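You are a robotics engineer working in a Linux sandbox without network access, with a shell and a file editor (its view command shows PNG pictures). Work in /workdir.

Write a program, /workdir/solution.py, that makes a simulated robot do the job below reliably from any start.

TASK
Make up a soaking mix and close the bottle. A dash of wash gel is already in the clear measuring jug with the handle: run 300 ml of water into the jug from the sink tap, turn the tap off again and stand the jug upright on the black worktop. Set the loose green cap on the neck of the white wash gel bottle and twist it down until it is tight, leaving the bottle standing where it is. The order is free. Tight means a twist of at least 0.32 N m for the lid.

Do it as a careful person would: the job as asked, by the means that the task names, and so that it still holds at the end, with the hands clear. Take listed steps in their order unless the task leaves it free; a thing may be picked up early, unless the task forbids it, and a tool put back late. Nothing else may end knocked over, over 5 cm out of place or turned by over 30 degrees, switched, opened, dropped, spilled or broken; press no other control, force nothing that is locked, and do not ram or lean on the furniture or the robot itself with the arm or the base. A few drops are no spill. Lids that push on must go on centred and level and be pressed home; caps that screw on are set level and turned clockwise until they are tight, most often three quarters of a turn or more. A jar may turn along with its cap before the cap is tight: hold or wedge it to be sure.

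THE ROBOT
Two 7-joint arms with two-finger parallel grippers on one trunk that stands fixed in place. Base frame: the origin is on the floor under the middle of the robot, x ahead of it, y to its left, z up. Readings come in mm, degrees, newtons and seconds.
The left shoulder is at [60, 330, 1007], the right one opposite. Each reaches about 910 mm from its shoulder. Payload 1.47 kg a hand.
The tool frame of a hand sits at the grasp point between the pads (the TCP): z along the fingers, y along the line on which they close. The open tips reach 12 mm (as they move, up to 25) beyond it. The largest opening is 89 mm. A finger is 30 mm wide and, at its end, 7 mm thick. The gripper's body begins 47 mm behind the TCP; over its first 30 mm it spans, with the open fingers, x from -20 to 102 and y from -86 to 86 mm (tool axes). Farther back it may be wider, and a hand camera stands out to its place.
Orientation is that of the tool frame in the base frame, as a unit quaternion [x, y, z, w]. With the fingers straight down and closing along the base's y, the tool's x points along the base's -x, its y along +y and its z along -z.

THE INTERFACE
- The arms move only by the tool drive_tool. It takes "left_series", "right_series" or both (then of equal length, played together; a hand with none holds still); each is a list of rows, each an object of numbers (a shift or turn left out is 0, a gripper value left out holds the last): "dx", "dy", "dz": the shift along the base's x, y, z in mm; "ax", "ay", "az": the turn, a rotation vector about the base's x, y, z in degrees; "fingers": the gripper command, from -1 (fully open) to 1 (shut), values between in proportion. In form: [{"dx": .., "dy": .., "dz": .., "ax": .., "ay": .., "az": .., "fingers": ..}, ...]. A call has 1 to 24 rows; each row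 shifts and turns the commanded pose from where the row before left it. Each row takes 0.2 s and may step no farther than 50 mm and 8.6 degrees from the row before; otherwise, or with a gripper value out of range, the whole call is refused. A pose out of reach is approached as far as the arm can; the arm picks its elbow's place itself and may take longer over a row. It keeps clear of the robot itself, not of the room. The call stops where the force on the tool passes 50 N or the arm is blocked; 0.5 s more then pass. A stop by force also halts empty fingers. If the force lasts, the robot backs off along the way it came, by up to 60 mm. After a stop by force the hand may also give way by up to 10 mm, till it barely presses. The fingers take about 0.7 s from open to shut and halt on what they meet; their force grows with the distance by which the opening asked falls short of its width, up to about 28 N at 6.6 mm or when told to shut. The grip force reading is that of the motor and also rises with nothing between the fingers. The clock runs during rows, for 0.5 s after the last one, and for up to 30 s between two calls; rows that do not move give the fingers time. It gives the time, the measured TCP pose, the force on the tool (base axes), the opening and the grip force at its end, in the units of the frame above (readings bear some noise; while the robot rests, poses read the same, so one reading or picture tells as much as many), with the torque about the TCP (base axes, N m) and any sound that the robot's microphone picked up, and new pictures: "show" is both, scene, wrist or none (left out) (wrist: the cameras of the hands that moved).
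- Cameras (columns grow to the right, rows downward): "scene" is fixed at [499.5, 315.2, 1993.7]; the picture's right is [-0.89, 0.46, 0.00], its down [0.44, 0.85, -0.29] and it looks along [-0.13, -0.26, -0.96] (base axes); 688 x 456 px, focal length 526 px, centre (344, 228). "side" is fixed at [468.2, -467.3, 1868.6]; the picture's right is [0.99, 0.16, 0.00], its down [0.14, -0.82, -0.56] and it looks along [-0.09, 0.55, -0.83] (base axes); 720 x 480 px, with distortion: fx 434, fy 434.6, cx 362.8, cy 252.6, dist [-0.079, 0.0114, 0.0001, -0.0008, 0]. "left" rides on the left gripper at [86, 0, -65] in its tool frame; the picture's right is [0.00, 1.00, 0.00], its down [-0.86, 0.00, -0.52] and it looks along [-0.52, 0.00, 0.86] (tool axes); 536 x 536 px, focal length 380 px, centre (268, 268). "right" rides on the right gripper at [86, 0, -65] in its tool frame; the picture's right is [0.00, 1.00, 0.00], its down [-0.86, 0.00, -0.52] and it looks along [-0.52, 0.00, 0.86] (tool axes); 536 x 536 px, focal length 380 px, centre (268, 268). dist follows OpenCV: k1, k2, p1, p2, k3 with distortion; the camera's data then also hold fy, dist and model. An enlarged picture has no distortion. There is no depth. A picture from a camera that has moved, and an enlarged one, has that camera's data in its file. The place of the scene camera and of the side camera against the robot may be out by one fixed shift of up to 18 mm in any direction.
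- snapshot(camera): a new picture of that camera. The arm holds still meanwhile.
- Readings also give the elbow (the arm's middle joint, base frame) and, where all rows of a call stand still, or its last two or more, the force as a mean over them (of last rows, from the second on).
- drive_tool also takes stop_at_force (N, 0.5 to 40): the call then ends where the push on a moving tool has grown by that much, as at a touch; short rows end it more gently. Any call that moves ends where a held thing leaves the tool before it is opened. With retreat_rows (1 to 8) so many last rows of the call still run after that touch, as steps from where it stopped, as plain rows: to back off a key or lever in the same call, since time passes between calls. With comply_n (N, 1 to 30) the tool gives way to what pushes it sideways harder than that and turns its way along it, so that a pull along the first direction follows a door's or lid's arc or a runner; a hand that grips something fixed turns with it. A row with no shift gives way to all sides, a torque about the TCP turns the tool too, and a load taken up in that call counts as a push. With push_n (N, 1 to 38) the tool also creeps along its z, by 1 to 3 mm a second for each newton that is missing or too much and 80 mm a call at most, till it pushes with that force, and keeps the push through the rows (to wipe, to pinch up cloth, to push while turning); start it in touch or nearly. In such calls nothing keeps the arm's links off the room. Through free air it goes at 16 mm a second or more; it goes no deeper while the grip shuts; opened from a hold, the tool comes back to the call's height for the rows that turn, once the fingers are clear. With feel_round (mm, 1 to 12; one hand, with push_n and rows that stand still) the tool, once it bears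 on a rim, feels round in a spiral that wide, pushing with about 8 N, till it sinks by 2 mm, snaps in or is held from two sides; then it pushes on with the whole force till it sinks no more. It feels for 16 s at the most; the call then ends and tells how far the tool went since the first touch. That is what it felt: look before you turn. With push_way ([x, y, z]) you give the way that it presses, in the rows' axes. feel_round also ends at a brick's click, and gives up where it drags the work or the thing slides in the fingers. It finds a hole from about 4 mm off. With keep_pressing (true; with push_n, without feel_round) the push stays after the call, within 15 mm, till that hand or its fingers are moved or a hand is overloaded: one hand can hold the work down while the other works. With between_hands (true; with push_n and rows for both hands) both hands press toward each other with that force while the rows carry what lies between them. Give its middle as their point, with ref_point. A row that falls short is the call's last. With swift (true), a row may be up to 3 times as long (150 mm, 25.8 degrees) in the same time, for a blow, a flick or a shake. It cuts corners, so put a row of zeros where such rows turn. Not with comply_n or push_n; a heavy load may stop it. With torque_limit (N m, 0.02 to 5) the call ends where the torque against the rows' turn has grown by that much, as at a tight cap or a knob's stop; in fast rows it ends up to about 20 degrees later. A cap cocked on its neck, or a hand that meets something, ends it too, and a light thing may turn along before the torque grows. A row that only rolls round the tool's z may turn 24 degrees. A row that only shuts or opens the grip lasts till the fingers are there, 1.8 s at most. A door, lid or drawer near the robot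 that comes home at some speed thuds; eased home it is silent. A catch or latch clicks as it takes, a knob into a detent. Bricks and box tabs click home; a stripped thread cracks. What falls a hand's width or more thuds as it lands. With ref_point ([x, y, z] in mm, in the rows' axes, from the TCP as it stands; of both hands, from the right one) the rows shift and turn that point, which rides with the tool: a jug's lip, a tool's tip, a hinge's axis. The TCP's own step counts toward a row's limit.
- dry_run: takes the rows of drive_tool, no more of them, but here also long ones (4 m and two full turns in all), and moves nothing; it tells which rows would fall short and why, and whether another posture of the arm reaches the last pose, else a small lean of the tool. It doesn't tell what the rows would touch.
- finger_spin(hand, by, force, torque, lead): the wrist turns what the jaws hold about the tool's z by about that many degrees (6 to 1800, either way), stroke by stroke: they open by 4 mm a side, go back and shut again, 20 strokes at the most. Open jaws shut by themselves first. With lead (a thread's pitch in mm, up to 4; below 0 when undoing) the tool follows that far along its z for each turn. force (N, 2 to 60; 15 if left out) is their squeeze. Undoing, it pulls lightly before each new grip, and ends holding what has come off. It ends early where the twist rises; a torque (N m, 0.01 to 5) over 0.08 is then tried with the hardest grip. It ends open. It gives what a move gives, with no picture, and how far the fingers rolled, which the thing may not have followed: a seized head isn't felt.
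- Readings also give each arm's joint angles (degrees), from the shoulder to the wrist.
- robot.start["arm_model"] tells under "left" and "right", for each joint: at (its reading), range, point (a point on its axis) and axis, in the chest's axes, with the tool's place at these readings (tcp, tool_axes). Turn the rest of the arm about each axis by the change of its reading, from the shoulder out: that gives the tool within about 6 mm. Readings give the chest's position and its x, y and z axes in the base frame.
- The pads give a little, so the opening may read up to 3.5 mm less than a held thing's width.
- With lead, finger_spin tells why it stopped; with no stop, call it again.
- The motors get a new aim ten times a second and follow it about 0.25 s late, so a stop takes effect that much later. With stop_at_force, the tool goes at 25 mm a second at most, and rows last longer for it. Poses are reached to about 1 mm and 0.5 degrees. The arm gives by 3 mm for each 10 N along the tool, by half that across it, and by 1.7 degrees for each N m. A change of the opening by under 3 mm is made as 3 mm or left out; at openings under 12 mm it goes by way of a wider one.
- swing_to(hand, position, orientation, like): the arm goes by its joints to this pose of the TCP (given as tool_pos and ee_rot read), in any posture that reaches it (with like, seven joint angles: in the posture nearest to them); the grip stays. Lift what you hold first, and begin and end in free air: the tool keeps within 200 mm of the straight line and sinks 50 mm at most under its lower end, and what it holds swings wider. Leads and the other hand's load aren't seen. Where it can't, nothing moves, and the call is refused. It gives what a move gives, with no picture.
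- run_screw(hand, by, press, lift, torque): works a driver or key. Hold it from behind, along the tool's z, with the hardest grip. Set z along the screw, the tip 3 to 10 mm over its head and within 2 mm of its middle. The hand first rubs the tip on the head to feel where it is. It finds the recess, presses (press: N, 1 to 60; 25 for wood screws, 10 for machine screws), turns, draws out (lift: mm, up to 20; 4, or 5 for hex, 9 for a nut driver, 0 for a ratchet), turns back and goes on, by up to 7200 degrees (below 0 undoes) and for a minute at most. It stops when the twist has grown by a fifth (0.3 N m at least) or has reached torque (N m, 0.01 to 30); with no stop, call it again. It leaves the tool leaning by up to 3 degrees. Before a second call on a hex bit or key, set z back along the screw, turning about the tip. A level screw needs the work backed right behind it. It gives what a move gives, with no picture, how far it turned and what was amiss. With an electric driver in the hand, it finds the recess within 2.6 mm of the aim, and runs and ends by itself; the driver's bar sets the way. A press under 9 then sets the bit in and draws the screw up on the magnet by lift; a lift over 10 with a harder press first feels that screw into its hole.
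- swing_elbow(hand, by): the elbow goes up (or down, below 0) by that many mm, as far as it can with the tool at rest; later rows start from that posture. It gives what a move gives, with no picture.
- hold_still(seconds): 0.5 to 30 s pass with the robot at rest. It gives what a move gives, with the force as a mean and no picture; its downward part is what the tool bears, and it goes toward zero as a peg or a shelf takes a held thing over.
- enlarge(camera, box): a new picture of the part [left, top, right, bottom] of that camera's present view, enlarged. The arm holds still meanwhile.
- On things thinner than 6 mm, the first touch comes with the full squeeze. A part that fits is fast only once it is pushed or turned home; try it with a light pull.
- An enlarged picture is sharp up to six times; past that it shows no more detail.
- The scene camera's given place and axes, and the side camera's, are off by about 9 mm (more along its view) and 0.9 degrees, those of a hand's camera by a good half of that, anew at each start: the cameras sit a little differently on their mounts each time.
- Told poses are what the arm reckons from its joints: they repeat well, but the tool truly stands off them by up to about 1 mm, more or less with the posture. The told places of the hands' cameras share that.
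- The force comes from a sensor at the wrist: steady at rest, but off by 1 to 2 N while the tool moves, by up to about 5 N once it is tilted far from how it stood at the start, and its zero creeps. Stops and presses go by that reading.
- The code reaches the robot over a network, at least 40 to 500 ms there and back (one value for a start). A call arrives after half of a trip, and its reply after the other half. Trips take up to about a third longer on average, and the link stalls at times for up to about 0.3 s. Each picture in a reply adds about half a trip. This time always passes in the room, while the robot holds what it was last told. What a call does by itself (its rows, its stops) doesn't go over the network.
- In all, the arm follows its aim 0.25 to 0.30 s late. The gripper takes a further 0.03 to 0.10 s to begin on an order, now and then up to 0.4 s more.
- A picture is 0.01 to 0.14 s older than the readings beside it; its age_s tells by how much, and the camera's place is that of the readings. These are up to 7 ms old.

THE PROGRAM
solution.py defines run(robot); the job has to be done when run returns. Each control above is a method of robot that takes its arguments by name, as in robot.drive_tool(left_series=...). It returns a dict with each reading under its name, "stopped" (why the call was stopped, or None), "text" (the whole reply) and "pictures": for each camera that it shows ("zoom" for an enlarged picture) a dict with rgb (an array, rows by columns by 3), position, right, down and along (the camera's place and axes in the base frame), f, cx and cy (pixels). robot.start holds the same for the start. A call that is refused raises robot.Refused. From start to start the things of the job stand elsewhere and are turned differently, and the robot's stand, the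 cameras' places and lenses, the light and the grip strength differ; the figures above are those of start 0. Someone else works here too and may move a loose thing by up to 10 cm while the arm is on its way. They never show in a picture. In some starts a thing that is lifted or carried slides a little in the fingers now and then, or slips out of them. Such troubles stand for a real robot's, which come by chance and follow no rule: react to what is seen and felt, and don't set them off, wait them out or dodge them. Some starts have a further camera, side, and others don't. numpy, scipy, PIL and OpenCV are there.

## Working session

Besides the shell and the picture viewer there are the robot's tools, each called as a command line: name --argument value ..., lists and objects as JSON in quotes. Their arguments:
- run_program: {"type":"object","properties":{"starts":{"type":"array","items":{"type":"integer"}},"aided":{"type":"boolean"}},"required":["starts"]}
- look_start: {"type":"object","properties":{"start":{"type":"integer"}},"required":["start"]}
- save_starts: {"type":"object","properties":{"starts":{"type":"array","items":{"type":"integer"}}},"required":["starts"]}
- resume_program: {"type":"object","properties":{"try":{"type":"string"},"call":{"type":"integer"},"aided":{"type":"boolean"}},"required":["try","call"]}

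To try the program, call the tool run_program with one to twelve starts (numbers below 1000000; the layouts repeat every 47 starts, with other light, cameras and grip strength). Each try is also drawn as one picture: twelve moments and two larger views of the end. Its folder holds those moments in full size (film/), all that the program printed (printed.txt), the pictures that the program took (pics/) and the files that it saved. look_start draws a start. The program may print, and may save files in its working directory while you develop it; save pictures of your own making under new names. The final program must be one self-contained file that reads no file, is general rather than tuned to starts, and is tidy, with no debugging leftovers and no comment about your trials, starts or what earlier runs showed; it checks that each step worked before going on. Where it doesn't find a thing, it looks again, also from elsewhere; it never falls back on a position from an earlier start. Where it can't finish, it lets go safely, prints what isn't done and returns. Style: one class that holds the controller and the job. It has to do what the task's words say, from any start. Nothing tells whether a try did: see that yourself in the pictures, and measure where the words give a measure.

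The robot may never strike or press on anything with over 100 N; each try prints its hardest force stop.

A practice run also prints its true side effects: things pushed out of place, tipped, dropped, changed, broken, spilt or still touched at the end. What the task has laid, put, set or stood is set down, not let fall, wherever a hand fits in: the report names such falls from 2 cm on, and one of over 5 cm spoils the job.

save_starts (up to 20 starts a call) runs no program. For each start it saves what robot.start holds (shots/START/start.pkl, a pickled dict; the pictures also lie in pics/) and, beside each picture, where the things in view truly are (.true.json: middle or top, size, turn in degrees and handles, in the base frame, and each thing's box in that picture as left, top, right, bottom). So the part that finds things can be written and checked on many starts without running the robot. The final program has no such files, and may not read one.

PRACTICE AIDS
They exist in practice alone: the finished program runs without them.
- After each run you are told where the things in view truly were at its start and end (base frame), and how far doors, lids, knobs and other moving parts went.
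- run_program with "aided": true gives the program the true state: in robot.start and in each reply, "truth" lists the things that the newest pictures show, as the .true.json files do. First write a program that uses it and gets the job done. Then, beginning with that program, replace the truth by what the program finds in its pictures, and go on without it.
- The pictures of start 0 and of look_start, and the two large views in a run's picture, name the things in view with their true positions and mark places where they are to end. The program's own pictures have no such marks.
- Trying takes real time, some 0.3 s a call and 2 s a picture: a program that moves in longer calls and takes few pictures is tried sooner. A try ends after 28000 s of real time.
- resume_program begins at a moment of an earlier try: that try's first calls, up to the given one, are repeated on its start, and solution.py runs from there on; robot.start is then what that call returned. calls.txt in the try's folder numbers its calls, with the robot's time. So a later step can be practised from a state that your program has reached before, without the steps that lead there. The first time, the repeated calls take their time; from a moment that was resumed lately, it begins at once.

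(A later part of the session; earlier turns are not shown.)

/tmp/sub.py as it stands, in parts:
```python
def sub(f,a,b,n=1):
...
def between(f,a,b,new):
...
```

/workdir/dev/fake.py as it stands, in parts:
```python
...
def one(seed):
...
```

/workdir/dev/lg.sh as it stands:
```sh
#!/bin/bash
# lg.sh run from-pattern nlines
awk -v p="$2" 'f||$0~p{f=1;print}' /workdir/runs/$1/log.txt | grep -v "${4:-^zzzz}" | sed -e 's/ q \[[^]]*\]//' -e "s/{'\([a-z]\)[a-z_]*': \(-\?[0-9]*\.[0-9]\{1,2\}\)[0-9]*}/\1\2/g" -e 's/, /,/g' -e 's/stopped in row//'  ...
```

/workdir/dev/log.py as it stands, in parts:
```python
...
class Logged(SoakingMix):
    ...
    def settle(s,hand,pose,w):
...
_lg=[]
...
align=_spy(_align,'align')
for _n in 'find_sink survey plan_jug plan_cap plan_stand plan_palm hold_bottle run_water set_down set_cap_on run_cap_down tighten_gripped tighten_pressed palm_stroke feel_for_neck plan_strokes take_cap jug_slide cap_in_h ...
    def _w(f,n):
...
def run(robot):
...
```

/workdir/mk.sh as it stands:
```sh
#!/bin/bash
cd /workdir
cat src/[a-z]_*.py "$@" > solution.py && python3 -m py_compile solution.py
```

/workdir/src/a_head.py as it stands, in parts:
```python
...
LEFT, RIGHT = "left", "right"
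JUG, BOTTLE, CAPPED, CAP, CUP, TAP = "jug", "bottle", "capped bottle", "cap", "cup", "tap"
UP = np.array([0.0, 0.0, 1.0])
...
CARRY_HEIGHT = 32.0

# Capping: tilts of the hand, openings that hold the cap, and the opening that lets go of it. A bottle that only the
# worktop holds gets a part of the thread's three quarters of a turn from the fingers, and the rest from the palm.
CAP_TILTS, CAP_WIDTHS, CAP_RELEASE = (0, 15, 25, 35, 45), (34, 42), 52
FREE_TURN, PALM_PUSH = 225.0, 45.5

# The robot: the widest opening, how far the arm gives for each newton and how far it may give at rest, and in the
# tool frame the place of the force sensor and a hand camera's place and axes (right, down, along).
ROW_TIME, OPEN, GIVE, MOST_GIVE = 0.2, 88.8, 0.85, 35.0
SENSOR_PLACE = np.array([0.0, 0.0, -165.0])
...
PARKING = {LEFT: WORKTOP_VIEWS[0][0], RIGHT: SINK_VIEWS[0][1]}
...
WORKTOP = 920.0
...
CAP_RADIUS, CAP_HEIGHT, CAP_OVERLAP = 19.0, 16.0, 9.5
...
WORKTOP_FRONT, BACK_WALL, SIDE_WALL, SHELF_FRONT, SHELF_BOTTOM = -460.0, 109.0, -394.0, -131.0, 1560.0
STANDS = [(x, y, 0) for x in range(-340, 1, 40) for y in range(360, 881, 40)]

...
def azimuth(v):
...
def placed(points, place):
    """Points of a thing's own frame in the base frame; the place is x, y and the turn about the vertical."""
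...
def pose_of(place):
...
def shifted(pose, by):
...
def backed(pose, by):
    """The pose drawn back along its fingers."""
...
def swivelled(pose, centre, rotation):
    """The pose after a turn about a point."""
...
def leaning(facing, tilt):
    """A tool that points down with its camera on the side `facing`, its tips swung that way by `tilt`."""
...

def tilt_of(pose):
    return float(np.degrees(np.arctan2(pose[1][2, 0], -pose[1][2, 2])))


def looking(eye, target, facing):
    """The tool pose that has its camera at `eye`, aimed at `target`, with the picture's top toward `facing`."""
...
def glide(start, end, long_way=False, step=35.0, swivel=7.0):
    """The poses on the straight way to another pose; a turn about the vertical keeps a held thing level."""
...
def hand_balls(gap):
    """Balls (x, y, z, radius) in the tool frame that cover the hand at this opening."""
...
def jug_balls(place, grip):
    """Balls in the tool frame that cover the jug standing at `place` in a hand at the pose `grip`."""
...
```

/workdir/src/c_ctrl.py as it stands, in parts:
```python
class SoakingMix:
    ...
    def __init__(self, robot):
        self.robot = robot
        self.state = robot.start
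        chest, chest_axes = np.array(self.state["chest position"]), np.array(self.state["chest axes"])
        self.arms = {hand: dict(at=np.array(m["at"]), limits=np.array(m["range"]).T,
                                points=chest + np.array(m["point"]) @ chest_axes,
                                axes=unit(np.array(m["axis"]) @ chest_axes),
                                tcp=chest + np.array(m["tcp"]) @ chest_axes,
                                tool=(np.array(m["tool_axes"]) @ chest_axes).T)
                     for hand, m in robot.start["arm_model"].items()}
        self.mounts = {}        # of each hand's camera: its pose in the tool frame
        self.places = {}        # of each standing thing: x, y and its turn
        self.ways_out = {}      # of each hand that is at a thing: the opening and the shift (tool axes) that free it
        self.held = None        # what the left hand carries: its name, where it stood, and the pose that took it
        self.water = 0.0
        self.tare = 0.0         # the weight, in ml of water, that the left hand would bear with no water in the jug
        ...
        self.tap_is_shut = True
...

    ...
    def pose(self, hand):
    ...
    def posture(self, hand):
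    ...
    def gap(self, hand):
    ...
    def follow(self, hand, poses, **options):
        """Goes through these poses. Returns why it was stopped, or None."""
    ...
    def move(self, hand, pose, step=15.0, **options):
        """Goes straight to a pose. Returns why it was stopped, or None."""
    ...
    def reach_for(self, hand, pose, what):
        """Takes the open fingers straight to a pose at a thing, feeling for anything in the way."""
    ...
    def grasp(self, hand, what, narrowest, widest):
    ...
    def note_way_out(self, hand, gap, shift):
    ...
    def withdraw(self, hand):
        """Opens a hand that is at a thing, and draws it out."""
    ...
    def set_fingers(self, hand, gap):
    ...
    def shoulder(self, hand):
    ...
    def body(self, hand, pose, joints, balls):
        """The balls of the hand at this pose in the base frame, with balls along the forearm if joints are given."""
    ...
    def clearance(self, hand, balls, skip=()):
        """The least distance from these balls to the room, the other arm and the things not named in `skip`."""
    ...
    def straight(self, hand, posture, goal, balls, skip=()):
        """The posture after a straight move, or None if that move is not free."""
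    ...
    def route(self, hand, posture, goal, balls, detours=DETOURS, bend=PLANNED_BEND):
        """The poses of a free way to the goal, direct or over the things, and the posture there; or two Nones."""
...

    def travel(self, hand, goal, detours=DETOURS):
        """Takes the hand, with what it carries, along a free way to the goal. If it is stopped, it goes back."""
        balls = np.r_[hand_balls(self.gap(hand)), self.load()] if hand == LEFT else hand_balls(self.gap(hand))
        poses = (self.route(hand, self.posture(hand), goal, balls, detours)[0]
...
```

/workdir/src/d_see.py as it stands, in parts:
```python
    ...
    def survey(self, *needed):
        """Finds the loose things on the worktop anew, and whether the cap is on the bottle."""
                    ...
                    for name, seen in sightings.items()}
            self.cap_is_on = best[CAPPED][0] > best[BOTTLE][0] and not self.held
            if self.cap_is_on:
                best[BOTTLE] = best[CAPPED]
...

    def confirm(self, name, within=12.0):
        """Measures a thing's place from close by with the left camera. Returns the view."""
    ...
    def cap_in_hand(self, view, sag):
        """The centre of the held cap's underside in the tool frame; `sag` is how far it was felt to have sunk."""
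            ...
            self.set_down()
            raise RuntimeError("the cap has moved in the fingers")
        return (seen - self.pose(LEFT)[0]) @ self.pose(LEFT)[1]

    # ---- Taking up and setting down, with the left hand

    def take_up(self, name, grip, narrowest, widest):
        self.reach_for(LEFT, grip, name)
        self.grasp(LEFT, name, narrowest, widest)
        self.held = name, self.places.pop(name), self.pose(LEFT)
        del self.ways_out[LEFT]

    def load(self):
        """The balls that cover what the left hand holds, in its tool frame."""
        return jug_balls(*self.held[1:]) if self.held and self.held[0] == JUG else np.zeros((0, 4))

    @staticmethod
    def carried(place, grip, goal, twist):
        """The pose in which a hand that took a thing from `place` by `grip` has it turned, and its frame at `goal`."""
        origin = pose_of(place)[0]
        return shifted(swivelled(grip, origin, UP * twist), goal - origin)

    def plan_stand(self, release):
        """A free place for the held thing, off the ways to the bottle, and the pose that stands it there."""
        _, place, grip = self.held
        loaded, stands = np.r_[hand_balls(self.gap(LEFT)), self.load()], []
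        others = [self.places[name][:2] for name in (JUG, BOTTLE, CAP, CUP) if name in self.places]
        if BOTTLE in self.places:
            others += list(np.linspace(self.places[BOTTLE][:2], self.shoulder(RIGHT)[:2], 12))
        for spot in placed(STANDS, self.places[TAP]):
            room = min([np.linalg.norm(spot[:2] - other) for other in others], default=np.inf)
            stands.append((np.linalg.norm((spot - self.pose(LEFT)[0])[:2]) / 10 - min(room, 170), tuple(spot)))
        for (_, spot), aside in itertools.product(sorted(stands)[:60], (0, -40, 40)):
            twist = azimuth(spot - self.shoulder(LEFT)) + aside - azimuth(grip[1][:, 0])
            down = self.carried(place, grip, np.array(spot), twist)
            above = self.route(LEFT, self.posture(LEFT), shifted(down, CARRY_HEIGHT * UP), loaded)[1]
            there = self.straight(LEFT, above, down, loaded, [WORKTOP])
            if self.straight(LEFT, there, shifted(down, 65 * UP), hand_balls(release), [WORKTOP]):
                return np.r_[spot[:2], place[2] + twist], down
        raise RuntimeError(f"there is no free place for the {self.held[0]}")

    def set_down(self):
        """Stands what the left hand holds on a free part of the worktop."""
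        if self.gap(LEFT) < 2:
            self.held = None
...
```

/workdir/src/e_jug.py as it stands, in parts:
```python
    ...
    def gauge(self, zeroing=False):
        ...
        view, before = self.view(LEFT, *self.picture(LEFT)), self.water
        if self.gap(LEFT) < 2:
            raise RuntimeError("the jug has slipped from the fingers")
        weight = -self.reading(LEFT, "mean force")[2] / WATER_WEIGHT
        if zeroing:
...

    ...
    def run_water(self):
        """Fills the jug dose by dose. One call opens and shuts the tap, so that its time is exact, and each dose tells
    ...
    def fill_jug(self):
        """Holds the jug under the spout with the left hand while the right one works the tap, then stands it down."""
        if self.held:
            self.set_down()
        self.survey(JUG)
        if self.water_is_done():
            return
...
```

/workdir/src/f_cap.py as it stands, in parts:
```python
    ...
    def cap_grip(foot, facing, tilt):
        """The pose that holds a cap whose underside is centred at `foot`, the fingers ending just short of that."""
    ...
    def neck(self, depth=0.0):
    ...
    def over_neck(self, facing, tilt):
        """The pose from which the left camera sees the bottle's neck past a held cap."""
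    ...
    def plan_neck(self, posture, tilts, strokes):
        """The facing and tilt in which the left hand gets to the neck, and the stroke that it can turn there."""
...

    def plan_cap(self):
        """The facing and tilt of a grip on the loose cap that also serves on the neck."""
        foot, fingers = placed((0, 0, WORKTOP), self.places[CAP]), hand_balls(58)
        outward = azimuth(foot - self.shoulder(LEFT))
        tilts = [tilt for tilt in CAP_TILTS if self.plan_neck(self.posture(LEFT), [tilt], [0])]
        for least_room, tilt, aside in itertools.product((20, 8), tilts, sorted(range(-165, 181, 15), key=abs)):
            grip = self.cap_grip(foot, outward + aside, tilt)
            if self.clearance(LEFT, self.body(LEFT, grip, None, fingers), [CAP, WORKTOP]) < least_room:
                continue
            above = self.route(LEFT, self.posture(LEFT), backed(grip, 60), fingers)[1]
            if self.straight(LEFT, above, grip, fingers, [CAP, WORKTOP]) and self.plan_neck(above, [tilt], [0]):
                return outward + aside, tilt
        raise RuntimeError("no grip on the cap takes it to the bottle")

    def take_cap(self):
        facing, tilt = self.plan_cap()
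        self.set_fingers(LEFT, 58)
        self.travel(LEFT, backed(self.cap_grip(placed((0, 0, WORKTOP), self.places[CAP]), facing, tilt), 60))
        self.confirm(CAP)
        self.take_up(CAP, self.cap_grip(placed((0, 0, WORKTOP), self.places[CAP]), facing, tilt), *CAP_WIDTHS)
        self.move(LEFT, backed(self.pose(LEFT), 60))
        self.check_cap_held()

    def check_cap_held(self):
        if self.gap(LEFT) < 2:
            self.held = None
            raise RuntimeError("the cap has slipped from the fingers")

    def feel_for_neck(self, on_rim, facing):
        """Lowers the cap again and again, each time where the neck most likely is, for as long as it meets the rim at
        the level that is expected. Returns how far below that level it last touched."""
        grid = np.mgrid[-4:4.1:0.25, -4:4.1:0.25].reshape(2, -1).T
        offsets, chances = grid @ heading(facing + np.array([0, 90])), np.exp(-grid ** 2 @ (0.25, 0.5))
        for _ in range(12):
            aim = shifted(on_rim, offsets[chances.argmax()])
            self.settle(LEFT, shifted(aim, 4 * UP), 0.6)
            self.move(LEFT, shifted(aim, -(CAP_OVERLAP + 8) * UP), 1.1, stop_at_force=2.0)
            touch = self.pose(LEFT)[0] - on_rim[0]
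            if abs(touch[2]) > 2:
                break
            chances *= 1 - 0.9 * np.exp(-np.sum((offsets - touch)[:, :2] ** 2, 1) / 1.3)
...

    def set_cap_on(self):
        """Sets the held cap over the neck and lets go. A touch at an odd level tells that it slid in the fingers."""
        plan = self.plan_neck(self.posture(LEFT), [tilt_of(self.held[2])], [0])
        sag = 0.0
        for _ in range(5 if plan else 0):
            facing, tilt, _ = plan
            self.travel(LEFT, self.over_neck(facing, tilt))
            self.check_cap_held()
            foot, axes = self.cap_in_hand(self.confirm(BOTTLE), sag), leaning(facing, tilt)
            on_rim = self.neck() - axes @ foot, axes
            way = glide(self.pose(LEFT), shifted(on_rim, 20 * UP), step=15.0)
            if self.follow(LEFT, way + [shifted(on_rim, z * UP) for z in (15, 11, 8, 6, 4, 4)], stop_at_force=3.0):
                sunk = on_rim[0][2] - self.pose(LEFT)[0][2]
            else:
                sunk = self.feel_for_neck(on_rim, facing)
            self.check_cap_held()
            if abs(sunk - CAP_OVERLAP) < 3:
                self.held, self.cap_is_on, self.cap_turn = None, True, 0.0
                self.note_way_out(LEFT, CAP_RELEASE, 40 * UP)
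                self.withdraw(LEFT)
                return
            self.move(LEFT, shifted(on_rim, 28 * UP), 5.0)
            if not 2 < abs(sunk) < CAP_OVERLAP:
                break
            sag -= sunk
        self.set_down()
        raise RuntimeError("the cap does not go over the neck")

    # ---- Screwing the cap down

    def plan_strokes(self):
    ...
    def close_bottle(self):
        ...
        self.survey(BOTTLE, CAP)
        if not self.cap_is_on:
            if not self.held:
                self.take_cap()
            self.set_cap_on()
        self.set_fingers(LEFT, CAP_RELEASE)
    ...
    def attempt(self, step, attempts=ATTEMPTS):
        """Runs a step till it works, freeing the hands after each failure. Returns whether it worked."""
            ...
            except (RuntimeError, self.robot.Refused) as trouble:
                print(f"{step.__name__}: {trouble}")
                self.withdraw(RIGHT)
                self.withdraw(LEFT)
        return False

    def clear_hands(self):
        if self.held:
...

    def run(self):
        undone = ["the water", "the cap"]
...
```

```bash
cd /workdir && cat dev/fake.py; dev/lg.sh 028_start53 '>> take_cap' 45 'locate\|settled\|PIC' | cut -c1-200; grep -n "<< survey" runs/028_start53/log.txt | cut -c1-250
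```

```text
import sys,pickle,glob,io,contextlib
exec(''.join(open(f).read() for f in sorted(glob.glob('/workdir/src/[a-z]_*.py'))))
class R:
    class Refused(Exception): pass
class Fake(SoakingMix):
    def __init__(s,true,start):
        r=R();r.start=pickle.load(open(f'/workdir/shots/{start}/start.pkl','rb'));r.start.pop('pictures');r.start['stopped']=None
        super().__init__(r);s.true=true;s.notes=[];s.on=False;s.dist=0;s.minroom=99
    def rest(s,*a): pass
    def drive(s,hand,rows,ref_point=None,**o):
        (p,a),q=s.posture(hand);ref=np.zeros(3) if ref_point is None else np.array(ref_point)@a
        for r in rows:
            if 'fingers' in r: s.state[hand+'_finger_gap']=(1-r['fingers'])*OPEN/2;continue
            assert np.linalg.norm([r['dx'],r['dy'],r['dz']])<50 and np.linalg.norm([r['ax'],r['ay'],r['az']])<8.6,r
            c=p+a@ref+[r['dx'],r['dy'],r['dz']];a=turn([r['ax'],r['ay'],r['az']])@a;p1=c-a@ref
            if s.held and s.held[0]==JUG and hand==LEFT: s.dist+=np.linalg.norm(p1-p)
            p=p1;q1=s.inverse(hand,(p,a),q,LEAST_BEND)
            if q1 is None: s.notes.append('IK!'+sys._getframe(2).f_code.co_name+'/'+sys._getframe(3).f_code.co_name)
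            else: q=q1
        s.state.update({hand+'_tool_pos':p,hand+'_ee_rot':Rotation.from_matrix(a).as_quat(),hand+'_joint angles':q})
        return 'touch' if o.get('stop_at_force')==3.0 and sys._getframe(3).f_code.co_name=='set_down' else None
    def find_sink(s):
        for v in SINK_VIEWS[0]: s.travel(RIGHT,looking(*v),DETOURS[1:]+DETOURS[:1])
        s.places[TAP]=s.true[TAP].copy()
    def survey(s,*n):
        for v in WORKTOP_VIEWS[0]: s.travel(LEFT,looking(*v),DETOURS[1:]+DETOURS[:1])
        if len(s.places)==1: s.places={k:v.copy() for k,v in s.true.items()}
    def confirm(s,*a): pass
    def jug_slide(s): return 0
    def cap_in_hand(s,v,sag): return (s.held_pose(WORKTOP)[0]-s.pose(LEFT)[0])@s.pose(LEFT)[1]
    def grasp(s,hand,w,a,b): s.state[hand+'_finger_gap']=(a+b)/2
    def run_water(s): s.water=300
    def feel_for_neck(s,on,f):
        s.move(LEFT,shifted(on,-CAP_OVERLAP*UP));return CAP_OVERLAP
    def run_cap_down(s,facing,tilt,stroke,*a):
        s.grip_cap(facing,tilt);s.swivel(LEFT,s.neck(),-UP*stroke,4.5);s.notes.append(f'turn t{tilt} s{stroke}');return True
    def wrench(s): return np.zeros(3),0
    def tighten_gripped(s,*a):
        super().tighten_gripped(*a);s.notes.append('held');return .5
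    def palm_stroke(s,stroke):
        s.swivel(LEFT,s.neck(),-UP*stroke,4.5);s.notes.append(f'palm t{np.degrees(np.arccos(-s.pose(LEFT)[1][2,2])):.0f} s{stroke} R{np.linalg.norm(s.neck(86)-s.shoulder(RIGHT)):.0f}');return .5
    def plan_cap(s):
        r=super().plan_cap();s.notes.append(f'cap t{r[1]}');return r
    def plan_jug(s):
        r=super().plan_jug();s.notes.append(f'jug t{r[2]}');return r
    def attempt(s,step,attempts=2): return super().attempt(step,2)
def layout(seed):
    g=np.random.default_rng(seed)
    tap=np.array([g.choice([740,790,840]),g.choice([-276,-226,-176]),0.])
    while True:
        t={TAP:tap,CAP:tap+(-220,576,0),JUG:tap+(g.uniform(-400,-10),g.uniform(245,450),g.uniform(-180,180)),
           BOTTLE:tap+(g.uniform(-410,-60),g.uniform(275,710),0),CUP:tap+(g.uniform(-250,80),g.uniform(300,560),0)}
        d=lambda a,b:np.linalg.norm((t[a]-t[b])[:2])
        h=t[JUG][:2]+heading(t[JUG][2])[:2]*85
        if d(JUG,BOTTLE)>125 and d(JUG,CAP)>110 and d(JUG,CUP)>115 and d(BOTTLE,CAP)>80 and d(CUP,CAP)>80 and d(CUP,BOTTLE)>95 and all(np.linalg.norm(h-t[k][:2])>60 for k in(BOTTLE,CAP,CUP)): return t
def one(seed):
    t=layout(seed);s=Fake(t,seed%20);b=io.StringIO();t0=time.process_time()
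    with contextlib.redirect_stdout(b): s.run()
    msg=[l for l in b.getvalue().splitlines() if not l.startswith('Water')]
    return seed,{k[:3]:np.rint(v).astype(int).tolist()[:2+(k==JUG)] for k,v in t.items()},list(dict.fromkeys(s.notes)),list(dict.fromkeys(msg)),round(s.dist),round(time.process_time()-t0,1)
if __name__=='__main__':
    from multiprocessing import Pool
    with Pool(2) as p: res=p.map(one,range(int(sys.argv[1]),int(sys.argv[2])),1)
    pickle.dump(res,open('/tmp/fake.pkl','wb'))
    import collections,re
    print(collections.Counter(re.sub(r' R\d+','',n) for r in res for n in r[2]).most_common())
    print('dist',np.percentile([r[4] for r in res],[10,50,90,100]),'cpu',np.percentile([r[5] for r in res],[50,90,100]))
    for r in res:
        if r[3] or any('IK' in n or 'R' in n and int(n.split('R')[1])<880 for n in r[2]): print(*r)
>> take_cap
>> plan_cap
<< plan_cap (37.613405244195405,15) cpu 0.7 water 295.3
 159.9 l n=1 f-0.30 [389.1,117.8,1317.3] F [0.9,0.1,-0.5] T [-0.02,0.06,-0.04] g 57.6 0.1 
 164.0 l n=13 [562.1,387.2,1008.5] F [0.3,-0.6,0.0] T [0.08,0.04,0.0] g 57.6 0.0 
 168.7 l n=13 s6.0 [569.2,399.0,950.4] F [0.3,-0.6,0.4] T [0.08,0.06,0.02] g 57.6 0.1 
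 170.5 l n=1 f1.0 [569.9,399.1,950.4] F [0.5,-0.2,2.3] T [0.08,0.07,0.0] g 37.2 28.0 
 172.9 l n=5 [557.5,390.0,1007.4] F [0.4,-0.4,0.0] T [0.05,0.07,0.01] g 37.2 28.3 
<< take_cap None cpu 0.8 water 295.3
>> set_cap_on
>> set_down
>> plan_stand
<< plan_stand (array([452.76867772,384.91713072,-29.66933763]),(array([451.75411155,384.83059458,95 cpu 0.0 water 295.3
 175.1 l n=5 [452.3,384.7,981.6] F [0.3,-0.4,-0.1] T [0.07,0.04,0.0] g 37.2 27.7 
 179.4 l n=23 s3.0 [452.8,385.4,950.5] F [0.1,-0.4,0.2] T [0.06,0.04,0.0] g 37.2 28.0 STOP 18 the force on the tool changed by as much as was asked; the commanded pose no
 180.5 l n=1 f-0.33 [452.8,385.4,950.4] F [0.2,-0.4,0.3] T [0.05,0.05,0.0] g 59.2 0.0 
 182.2 l n=5 [452.4,385.3,1016.0] F [0.1,-0.1,0.1] T [0.02,0.02,-0.02] g 59.2 0.1 
<< set_down None cpu 0.0 water 295.3
!! set_cap_on RuntimeError('the cap does not go over the neck')
!! close_bottle RuntimeError('the cap does not go over the neck')
>> close_bottle
>> survey
 185.1 l n=10 [386.2,381.6,1317.1] F [0.6,-0.2,-0.4] T [0.03,0.04,0.0] g 59.2 0.1 
 188.9 l n=5 [549.5,392.5,1287.8] F [1.0,-0.2,-0.6] T [0.02,0.07,0.01] g 59.2 0.1 
 192.9 l n=8 [553.2,136.8,1284.7] F [0.3,0.3,-0.9] T [-0.07,-0.03,-0.05] g 59.2 0.1 
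 196.7 l n=5 [390.2,117.1,1316.9] F [0.6,0.4,-0.3] T [-0.06,0.06,-0.07] g 59.2 0.1 
<< survey {'tap': [793.0,-174.9,0.0],'jug': [456.5,545.4,68.0],'cap': [456.8,385.7,0.0],'cup': [753.2,215.0,0.0],'bottle': [701.3,412.6,0.0]} cpu 0.6 water 295.3
>> take_cap
>> plan_cap
<< plan_cap (7.990909911339514,25) cpu 1.0 water 295.3
 200.5 l n=1 f-0.30 [390.2,117.1,1317.0] F [0.7,0.4,-0.3] T [-0.06,0.05,-0.06] g 59.2 0.1 
 203.6 l n=12 [428.8,383.2,1004.6] F [0.3,-0.3,0.0] T [0.05,0.04,0.02] g 59.2 0.0 
 208.3 l n=12 s6.0 [451.4,384.9,950.9] F [0.3,-0.2,-0.5] T [-0.01,0.03,-0.01] g 59.2 0.1 
 209.9 l n=1 f1.0 [451.8,385.0,951.3] F [0.1,-0.1,-0.1] T [0.01,0.02,0.0] g 37.2 28.2 
 211.6 l n=5 [426.0,381.6,1005.3] F [0.4,-0.1,-0.6] T [0.01,0.02,0.0] g 37.2 27.8 
<< take_cap None cpu 1.1 water 295.3
>> set_cap_on
 214.3 l n=9 [649.8,406.5,1181.0] F [0.4,-0.3,-0.4] T [0.04,0.04,0.01] g 37.2 27.6 
>> cap_in_hand
 align [ 0.6 -0.3 -0. ] 0.67
<< cap_in_hand [-10.62267688 -0.10075097 29.62973058] cpu 0.0 water 295.3
 219.5 l n=10 s3.0 [696.4,412.4,1154.3] F [0.5,-0.1,-0.1] T [0.02,0.06,0.0] g 37.2 28.8 
>> feel_for_neck
 220.4 l n=1 [696.4,412.1,1152.8] F [0.5,-0.2,-0.3] T [0.02,0.05,0.0] g 37.2 28.1 
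 224.5 l n=20 s2.0 [696.4,412.5,1140.1] F [0.5,0.1,0.2] T [-0.02,0.07,0.0] g 37.2 27.3 STOP 17 the force on the tool changed by as much as was asked; the commanded pose n
37:<< survey {'tap': [793.0, -174.9, 0.0], 'jug': [613.9, 122.3, 266.0], 'cap': [575.7, 400.3, 0.0], 'cup': [753.2, 214.5, 0.0], 'bottle': [700.4, 412.2, 0.0]} cpu 0.6 water 0.0
187:<< survey {'tap': [793.0, -174.9, 0.0], 'jug': [456.2, 544.5, 68.0], 'cap': [575.0, 398.8, 0.0], 'cup': [752.6, 214.7, 0.0], 'bottle': [700.8, 412.4, 0.0]} cpu 0.5 water 295.3
232:<< survey {'tap': [793.0, -174.9, 0.0], 'jug': [456.5, 545.4, 68.0], 'cap': [456.8, 385.7, 0.0], 'cup': [753.2, 215.0, 0.0], 'bottle': [701.3, 412.6, 0.0]} cpu 0.6 water 295.3
```

```bash
cd /workdir && cat > /tmp/ed.py <<'E'
exec(open('/tmp/sub.py').read())
sub('a_head.py','STANDS = [(x, y, 0) for x in range(-340, 1, 40) for y in range(360, 881, 40)]',
'''STANDS = {LEFT: [(x, y, 0) for x in range(-340, 1, 40) for y in range(360, 881, 40)],
          RIGHT: [(x, y, 0) for x in range(-380, -139, 40) for y in range(250, 451, 40)]}''')
sub('a_head.py','FREE_TURN, PALM_PUSH = 225.0, 45.5\n','''FREE_TURN, PALM_PUSH = 225.0, 45.5

# Where the cap passes from hand to hand, and the roll of the left and the right hand there.
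HANDOVER, HANDOVER_ROLLS = np.array([390.0, 30.0, 1300.0]), (-90, 0)
''')
sub('c_ctrl.py','''        self.held = None        # what the left hand carries: its name, where it stood, and the pose that took it
''','''        self.held = None        # what is carried: its name, where it stood, and the pose that took it
        self.carrier = LEFT     # the hand that carries it
''')
sub('c_ctrl.py','balls = np.r_[hand_balls(self.gap(hand)), self.load()] if hand == LEFT else hand_balls(self.gap(hand))','balls = self.loaded(hand)')
sub('c_ctrl.py','''    def travel(self''','''    def loaded(self, hand):
        """The balls in the tool frame that cover a hand and, if it holds that, the jug."""
        balls = hand_balls(self.gap(hand))
        return np.r_[balls, jug_balls(*self.held[1:])] if hand == LEFT and self.held and self.held[0] == JUG else balls

    def travel(self''')
between('d_see.py','    # ---- Taking up and setting down',None,'''    # ---- Taking up and setting down

    def take_up(self, name, grip, narrowest, widest):
        self.reach_for(LEFT, grip, name)
        self.grasp(LEFT, name, narrowest, widest)
        self.held, self.carrier = (name, self.places.pop(name), self.pose(LEFT)), LEFT
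        del self.ways_out[LEFT]

    def check_held(self):
        if self.gap(self.carrier) < 2:
            raise RuntimeError(f"the {self.held[0]} has slipped from the fingers")

    @staticmethod
    def carried(place, grip, goal, twist):
        """The pose in which a hand that took a thing from `place` by `grip` has it turned, and its frame at `goal`."""
        origin = pose_of(place)[0]
        return shifted(swivelled(grip, origin, UP * twist), goal - origin)

    def plan_stand(self, release):
        """A free place for the held thing, for the jug off the ways to the bottle, and the pose that stands it there."""
        (name, place, grip), hand, stands = self.held, self.carrier, []
        others = [self.places[other][:2] for other in (JUG, BOTTLE, CAP, CUP) if other in self.places]
        if name == JUG and BOTTLE in self.places:
            for start in (self.shoulder(RIGHT), self.places.get(CAP, self.places[BOTTLE])):
                others += list(np.linspace(start[:2], self.places[BOTTLE][:2], 12))
        for spot in placed(STANDS[hand], self.places[TAP]):
            room = min([np.linalg.norm(spot[:2] - other) for other in others], default=np.inf)
            stands.append((np.linalg.norm((spot - self.pose(hand)[0])[:2]) / 10 - min(room, 170), tuple(spot)))
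        for (_, spot), aside in itertools.product(sorted(stands)[:60], (0, -40, 40)):
            twist = azimuth(spot - self.shoulder(hand)) + aside - azimuth(grip[1][:, 0])
            down = self.carried(place, grip, np.array(spot), twist)
            above = self.route(hand, self.posture(hand), shifted(down, CARRY_HEIGHT * UP), self.loaded(hand))[1]
            there = self.straight(hand, above, down, self.loaded(hand), [WORKTOP])
            if self.straight(hand, there, shifted(down, 65 * UP), hand_balls(release), [WORKTOP]):
                return np.r_[spot[:2], place[2] + twist], down
        raise RuntimeError(f"there is no free place for the {name}")

    def set_down(self):
        """Stands what is carried, if anything, on a free part of the worktop."""
        if not self.held:
            return
        name, hand, release = self.held[0], self.carrier, self.gap(self.carrier) + 22
        place, down = self.plan_stand(release)
        self.travel(hand, shifted(down, CARRY_HEIGHT * UP))
        if not self.move(hand, shifted(down, -14 * UP), 2.0, stop_at_force=3.0):
            raise RuntimeError(f"the {name} was not felt to meet the worktop")
        self.check_held()
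        self.places[name], self.held = place, None
        self.note_way_out(hand, release, 65 * UP)
        self.withdraw(hand)
''')
sub('d_see.py','''        if self.gap(LEFT) < 2:
            raise RuntimeError("the jug has slipped from the fingers")
        view, expected''','''        self.check_held()
        view, expected''')
sub('d_see.py','''            self.set_down()
            raise RuntimeError("the cap has moved''','''            raise RuntimeError("the cap has moved''')
sub('d_see.py','''            self.cap_is_on = best[CAPPED][0] > best[BOTTLE][0] and not self.held
''','''            self.cap_is_on = best[CAPPED][0] > best[BOTTLE][0] and not self.held
''')
sub('e_jug.py','''        if self.gap(LEFT) < 2:
            raise RuntimeError("the jug has slipped from the fingers")
''','''        self.check_held()
''')
sub('e_jug.py','''        if self.held:
            self.set_down()
        self.survey(JUG)''','''        self.set_down()
        self.survey(JUG)''')
between('f_cap.py','    def plan_cap','    def feel_for_neck','''    def plan_cap(self):
        """The facing and tilt of a grip on the loose cap that also serves on the neck, and the facing there."""
        foot, fingers = placed((0, 0, WORKTOP), self.places[CAP]), hand_balls(CAP_APPROACH)
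        outward = azimuth(foot - self.shoulder(LEFT))
        tilts = [tilt for tilt in CAP_TILTS if self.plan_neck(self.posture(LEFT), [tilt], [0])]
        for least_room, tilt, aside in itertools.product((20, 8), tilts, sorted(range(-165, 181, 15), key=abs)):
            grip = self.cap_grip(foot, outward + aside, tilt)
            if self.clearance(LEFT, self.body(LEFT, grip, None, fingers), [CAP, WORKTOP]) < least_room:
                continue
            above = self.route(LEFT, self.posture(LEFT), backed(grip, 60), fingers)[1]
            at_neck = self.straight(LEFT, above, grip, fingers, [CAP, WORKTOP]) and self.plan_neck(above, [tilt], [0])
            if at_neck:
                return outward + aside, tilt, at_neck[0]
        raise RuntimeError("no grip on the cap takes it to the bottle")

    def take_cap(self, facing, tilt):
        self.set_fingers(LEFT, CAP_APPROACH)
        self.travel(LEFT, backed(self.cap_grip(placed((0, 0, WORKTOP), self.places[CAP]), facing, tilt), 60))
        self.confirm(CAP)
        self.take_up(CAP, self.cap_grip(placed((0, 0, WORKTOP), self.places[CAP]), facing, tilt), *CAP_WIDTHS)
        self.move(LEFT, backed(self.pose(LEFT), 60))
        self.check_held()

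    def turn_cap_over(self, tilt):
        """Passes the held cap to the right hand, which faces the left one and so stands it down the other way up."""
        giving, taking = (swivelled(self.cap_grip(HANDOVER - UP * CAP_HEIGHT / 2, roll, lean), HANDOVER, (way, 0, 0))
                          for roll, lean, way in zip(HANDOVER_ROLLS, (tilt, 0), (-90, 90)))
        self.set_fingers(RIGHT, CAP_APPROACH)
        self.travel(RIGHT, backed(taking, 90))
        self.travel(LEFT, giving)
        self.settle(LEFT, giving, 1.0)
        self.reach_for(RIGHT, taking, CAP)
        self.grasp(RIGHT, CAP, *CAP_WIDTHS)
        self.held, self.carrier = (CAP, np.zeros(3), self.cap_grip(WORKTOP * UP, 0, 0)), RIGHT
        del self.ways_out[RIGHT]
        self.note_way_out(LEFT, CAP_APPROACH, (0, 90, 0))
        self.withdraw(LEFT)
        self.park(LEFT)
        self.clear_hands()

''')
between('f_cap.py','    def set_cap_on','    # ---- Screwing the cap down','''    def set_cap_on(self):
        """Takes the loose cap, sets it over the neck and lets go. A touch at an odd level tells that the cap slid in the
        fingers; if it meets the rim wherever it is lowered, it is upside down."""
        taking, tilt, facing = self.plan_cap()
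        self.take_cap(taking, tilt)
        sag = 0.0
        for _ in range(5):
            self.travel(LEFT, self.over_neck(facing, tilt))
            foot, axes = self.cap_in_hand(self.confirm(BOTTLE), sag), leaning(facing, tilt)
            on_rim = self.neck() - axes @ foot, axes
            way = glide(self.pose(LEFT), shifted(on_rim, 20 * UP), step=15.0)
            if self.follow(LEFT, way + [shifted(on_rim, z * UP) for z in (15, 11, 8, 6, 4, 4)], stop_at_force=3.0):
                sunk = on_rim[0][2] - self.pose(LEFT)[0][2]
            else:
                sunk = self.feel_for_neck(on_rim, facing)
            self.check_held()
            if abs(sunk - CAP_OVERLAP) < 3:
                self.held, self.cap_is_on, self.cap_turn = None, True, 0.0
                self.note_way_out(LEFT, CAP_RELEASE, 40 * UP)
                self.withdraw(LEFT)
                return
            self.move(LEFT, shifted(on_rim, 28 * UP), 5.0)
            if abs(sunk) <= 2:
                self.turn_cap_over(tilt)
            if not 2 < abs(sunk) < CAP_OVERLAP:
                break
            sag -= sunk
        raise RuntimeError("the cap did not go over the neck")

''')
sub('f_cap.py','''        if not self.cap_is_on:
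            if not self.held:
                self.take_cap()
            self.set_cap_on()''','''        self.set_down()
        if not self.cap_is_on:
            self.set_cap_on()''')
sub('f_cap.py','''                print(f"{step.__name__}: {trouble}")
''','''                print(f"{step.__name__}: {trouble}")
                if self.gap(self.carrier) < 2:
                    self.held = None
''')
between('f_cap.py','    def clear_hands','    def run(self)','''    def park(self, hand):
        self.travel(hand, looking(*PARKING[hand]))

    def clear_hands(self):
        self.set_down()
        self.park(self.carrier)
        self.park(RIGHT if self.carrier == LEFT else LEFT)

''')
sub('a_head.py','''# Capping: tilts of the hand, openings that hold the cap, and the opening that lets go of it. A bottle that only the
# worktop holds gets a part of the thread's three quarters of a turn from the fingers, and the rest from the palm.
CAP_TILTS, CAP_WIDTHS, CAP_RELEASE = (0, 15, 25, 35, 45), (34, 42), 52''','''# Capping: tilts of the hand, and the openings that go round the cap, hold it and let go of it. A bottle that only the
# worktop holds gets a part of the thread's three quarters of a turn from the fingers, and the rest from the palm.
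CAP_TILTS, CAP_APPROACH, CAP_WIDTHS, CAP_RELEASE = (0, 15, 25, 35, 45), 58, (34, 42), 52''')
sub('a_head.py','''def tilt_of(pose):
    return float(np.degrees(np.arctan2(pose[1][2, 0], -pose[1][2, 2])))


''','')
sub('dev/fake.py','import sys,','import time,os,sys,')
sub('dev/fake.py','''    def feel_for_neck(s,on,f):
''','''    def feel_for_neck(s,on,f):
        if os.environ.get('FLIP') and not hasattr(s,'flipped'):
            s.flipped=1;s.move(LEFT,on);return 0
''')
sub('dev/fake.py',"if s.held and s.held[0]==JUG and hand==LEFT","if s.held and s.held[0]==JUG and hand==LEFT")
sub('dev/fake.py',"def run_water(s): s.water=300","def run_water(s): s.water=300\n    def turn_cap_over(s,t):\n        super().turn_cap_over(t);s.notes.append('flipped')")
sub('dev/fake.py',"msg=[l for l in b.getvalue().splitlines() if not l.startswith('Water')]","msg=[l for l in b.getvalue().splitlines() if not l.startswith('Water') and 'over the neck' not in l]")
sub('dev/fake.py',"def one(seed):","if os.environ.get('FLIP'): HANDOVER,HANDOVER_ROLLS=eval(os.environ['FLIP']);HANDOVER=np.array(HANDOVER,float)\ndef one(seed):")
sub('dev/log.py',"take_cap jug_slide","take_cap turn_cap_over jug_slide")
E
python3 /tmp/ed.py && ./mk.sh dev/log.py && for f in "(390,30,1300),(-90,0)" "(390,30,1300),(0,90)" "(390,30,1300),(-45,-45)" "(390,30,1300),(0,-90)"; do echo $f; FLIP=$f OMP_NUM_THREADS=1 timeout 140 python3 dev/fake.py 0 8 2>&1 | cut -c1-330 | tail -12; done
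```

```text
(390,30,1300),(-90,0)
[('jug t40', 8), ('flipped', 7), ('held', 4), ('cap t25', 3), ('cap t0', 3), ('turn t0 s100', 3), ('cap t15', 3), ('turn t25 s70', 2), ('palm t22 s49', 2), ('turn t15 s100', 2), ('cap t45', 1), ('palm t12 s84', 1), ('turn t25 s45', 1), ('palm t32 s84', 1)]
dist [ 784.8  987.  1285.1 1500. ] cpu [ 3.7   9.28 13.2 ]
0 {'tap': [840, -226], 'cap': [620, 350], 'jug': [545, 27, -174], 'bot': [715, 446], 'cup': [790, 264]} ['jug t40', 'cap t25', 'turn t25 s70', 'palm t22 s49 R1016'] ['close_bottle: the left hand finds no free way'] 798 7.6
5 {'tap': [840, -176], 'cap': [620, 400], 'jug': [783, 82, 65], 'bot': [735, 198], 'cup': [885, 351]} ['jug t40', 'cap t25', 'flipped', 'turn t25 s45', 'palm t32 s84 R857'] [] 987 13.2
(390,30,1300),(0,90)
[('jug t40', 8), ('flipped', 7), ('held', 4), ('cap t25', 3), ('cap t0', 3), ('turn t0 s100', 3), ('cap t15', 3), ('turn t25 s70', 2), ('palm t22 s49', 2), ('turn t15 s100', 2), ('cap t45', 1), ('palm t12 s84', 1), ('turn t25 s45', 1), ('palm t32 s84', 1)]
dist [ 784.8  987.  1285.1 1500. ] cpu [ 3.85  9.45 14.  ]
1 {'tap': [790, -226], 'cap': [570, 350], 'jug': [761, 49, 162], 'bot': [489, 233], 'cup': [813, 180]} ['jug t40', 'cap t0', 'turn t0 s100', 'held'] ['close_bottle: the right hand finds no free way'] 987 1.6
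5 {'tap': [840, -176], 'cap': [620, 400], 'jug': [783, 82, 65], 'bot': [735, 198], 'cup': [885, 351]} ['jug t40', 'cap t25', 'flipped', 'turn t25 s45', 'palm t32 s84 R857'] [] 987 14.0
(390,30,1300),(-45,-45)
[('jug t40', 8), ('flipped', 8), ('held', 4), ('cap t25', 3), ('cap t0', 3), ('turn t0 s100', 3), ('cap t15', 3), ('turn t25 s70', 2), ('palm t22 s49', 2), ('turn t15 s100', 2), ('cap t45', 1), ('palm t12 s84', 1), ('turn t25 s45', 1), ('palm t32 s84', 1)]
dist [ 784.8  987.  1285.1 1500. ] cpu [ 4.2   9.73 14.  ]
5 {'tap': [840, -176], 'cap': [620, 400], 'jug': [783, 82, 65], 'bot': [735, 198], 'cup': [885, 351]} ['jug t40', 'cap t25', 'flipped', 'turn t25 s45', 'palm t32 s84 R857'] [] 987 14.0
(390,30,1300),(0,-90)
[('jug t40', 8), ('flipped', 8), ('held', 4), ('cap t25', 3), ('cap t0', 3), ('turn t0 s100', 3), ('cap t15', 3), ('turn t25 s70', 2), ('palm t22 s49', 2), ('turn t15 s100', 2), ('cap t45', 1), ('palm t12 s84', 1), ('turn t25 s45', 1), ('palm t32 s84', 1)]
dist [ 784.8  987.  1285.1 1500. ] cpu [ 3.8   9.29 13.7 ]
5 {'tap': [840, -176], 'cap': [620, 400], 'jug': [783, 82, 65], 'bot': [735, 198], 'cup': [885, 351]} ['jug t40', 'cap t25', 'flipped', 'turn t25 s45', 'palm t32 s84 R857'] [] 987 13.7
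```

```bash
cd /workdir && for f in "(390,30,1300),(-45,-45)" "(390,30,1300),(0,-90)"; do echo $f; FLIP=$f OMP_NUM_THREADS=1 timeout 280 python3 dev/fake.py 8 60 2>&1 | cut -c1-400 | tail -12; done
```

```text
(390,30,1300),(-45,-45)
[('jug t40', 52), ('flipped', 52), ('held', 35), ('cap t0', 32), ('turn t0 s100', 32), ('cap t15', 18), ('turn t15 s100', 9), ('palm t12 s84', 8), ('cap t25', 8), ('turn t25 s70', 7), ('palm t22 s84', 4), ('palm t22 s49', 3), ('cap t45', 2), ('turn t15 s70', 2), ('palm t12 s49', 2), ('turn t15 s45', 1), ('turn t25 s45', 1)]
dist [ 795.2  963.5 1605.8 1804. ] cpu [ 5.05  9.58 13.3 ]
25 {'tap': [790, -276], 'cap': [570, 300], 'jug': [437, 15, 96], 'bot': [701, 153], 'cup': [799, 62]} ['jug t40', 'cap t25', 'flipped', 'turn t25 s70', 'palm t22 s49 R803'] [] 878 12.6
27 {'tap': [740, -176], 'cap': [520, 400], 'jug': [454, 262, -35], 'bot': [394, 473], 'cup': [789, 202]} ['jug t40', 'cap t0', 'flipped', 'turn t0 s100', 'palm t12 s84 R870'] [] 953 6.9
38 {'tap': [740, -226], 'cap': [520, 350], 'jug': [437, 167, 48], 'bot': [656, 66], 'cup': [766, 203]} ['jug t40', 'cap t25', 'flipped', 'turn t25 s70', 'palm t22 s84 R717'] [] 895 11.2
46 {'tap': [790, -176], 'cap': [570, 400], 'jug': [420, 125, 44], 'bot': [707, 136], 'cup': [748, 326]} ['jug t40', 'cap t25', 'flipped', 'turn t25 s70', 'palm t22 s49 R798'] [] 827 11.5
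59 {'tap': [840, -226], 'cap': [620, 350], 'jug': [480, 211, -27], 'bot': [677, 97], 'cup': [757, 283]} ['jug t40', 'cap t25', 'flipped', 'turn t25 s70', 'palm t22 s84 R751'] [] 998 9.6
(390,30,1300),(0,-90)
[('jug t40', 52), ('flipped', 52), ('held', 35), ('cap t0', 32), ('turn t0 s100', 32), ('cap t15', 18), ('turn t15 s100', 9), ('palm t12 s84', 9), ('cap t25', 8), ('turn t25 s70', 6), ('palm t22 s84', 3), ('palm t22 s49', 3), ('cap t45', 2), ('turn t15 s70', 2), ('palm t12 s49', 2), ('turn t15 s45', 1), ('turn t25 s100', 1), ('turn t25 s45', 1)]
dist [ 795.2  963.5 1605.8 1804. ] cpu [ 4.2  10.18 12.  ]
25 {'tap': [790, -276], 'cap': [570, 300], 'jug': [437, 15, 96], 'bot': [701, 153], 'cup': [799, 62]} ['jug t40', 'cap t25', 'flipped', 'turn t25 s70', 'palm t22 s49 R803'] [] 878 11.4
27 {'tap': [740, -176], 'cap': [520, 400], 'jug': [454, 262, -35], 'bot': [394, 473], 'cup': [789, 202]} ['jug t40', 'cap t0', 'flipped', 'turn t0 s100', 'palm t12 s84 R870'] [] 953 6.3
30 {'tap': [740, -276], 'cap': [520, 300], 'jug': [496, 90, -90], 'bot': [555, 392], 'cup': [619, 149]} ['jug t40', 'cap t15', 'flipped', 'cap t0', 'turn t0 s100', 'palm t12 s84 R876'] [] 1551 6.5
38 {'tap': [740, -226], 'cap': [520, 350], 'jug': [437, 167, 48], 'bot': [656, 66], 'cup': [766, 203]} ['jug t40', 'cap t25', 'flipped', 'turn t25 s100', 'palm t22 s84 R717'] [] 895 10.8
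46 {'tap': [790, -176], 'cap': [570, 400], 'jug': [420, 125, 44], 'bot': [707, 136], 'cup': [748, 326]} ['jug t40', 'cap t25', 'flipped', 'turn t25 s70', 'palm t22 s49 R798'] [] 827 11.4
```

```bash
cd /workdir && sed -i 's/(-90, 0)$/(-45, -45)/' src/a_head.py && grep -n HANDOVER src/a_head.py; ls dev; awk '$2>209 && $2<217' runs/028_start66/calls.txt; cat > dev/cap_only.py <<'E'
def run(robot):
    j=Logged(robot);_lg.append(j)
    j.attempt(j.find_sink);print(j.attempt(j.close_bottle));j.attempt(j.clear_hands,2);print('twist',j.tightness)
E
./mk.sh dev/log.py dev/cap_only.py
```

```text
28:HANDOVER, HANDOVER_ROLLS = np.array([390.0, 30.0, 1300.0]), (-45, -45)
aid.py
data.py
ex.py
ex1.py
ex2.py
ex3.py
ex4.py
fake.py
kin.py
lg.sh
log.py
u.py
water_only.py
164 209.3 s drive_tool
165 210.4 s hold_still
166 210.5 s snapshot
167 212.9 s drive_tool
168 215.5 s drive_tool
169 216.6 s hold_still
170 216.7 s snapshot
```

resume_program --try "028_start66" --call 168 --aided true

```text
start 66: the program ran to its end; ended at 547 s after 229 calls; force stops 0; side effects: none; picture: runs/031_start66/film.png
truly, at the start (base frame, mm): measuring jug middle [385.0, -4.0, 985.0], turned 175.0 degrees; wash gel bottle middle [491.0, 144.0, 1019.0], turned 153.0 degrees
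truly, at the end (base frame, mm): measuring jug middle [717.0, 324.0, 985.0], turned 174.0 degrees; wash gel bottle middle [490.0, 145.0, 1019.0], turned 138.0 degrees; lid middle [490.0, 145.0, 1114.0], turned -143.0 degrees; sink tap middle [724.0, -333.0, 997.0], turned to 0.0 degrees (shut 0.0, open 50.0); laundry soap bar middle [755.0, -435.0, 969.0], turned -95.0 degrees; soap dish middle [755.0, -425.0, 935.0], turned -98.0 degrees
truly, parts that move: sink tap turns from 0 (shut) to 50 (open) degrees: -0 at the start, -0 to 7.8 on the way, 0 at the end; tumble dryer buzzer key slides from 0 (shut) to 3 (open) mm: -0 at the start, -0 to -0 on the way, -0 at the end; tumble dryer time key slides from 0 (shut) to 3 (open) mm: -0 at the start, -0 to -0 on the way, -0 at the end; tumble dryer level key slides from 0 (shut) to 3 (open) mm: -0 at the start, -0 to -0 on the way, -0 at the end; tumble dryer programme dial turns from -144 (shut) to 144 (open) degrees: 0 at the start, 0 to 0 on the way, 0 at the end; tumble dryer delay key slides from 0 (shut) to 3 (open) mm: -0 at the start, -0 to -0 on the way, -0 at the end
close_bottle: the cap did not go over the neck
close_bottle: the right hand did not arrive: stopped in row 19 (right hand): the arm was blocked (forearm on something outside); the commanded pose is now the measured one
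True
twist 0.3999657082071297
```

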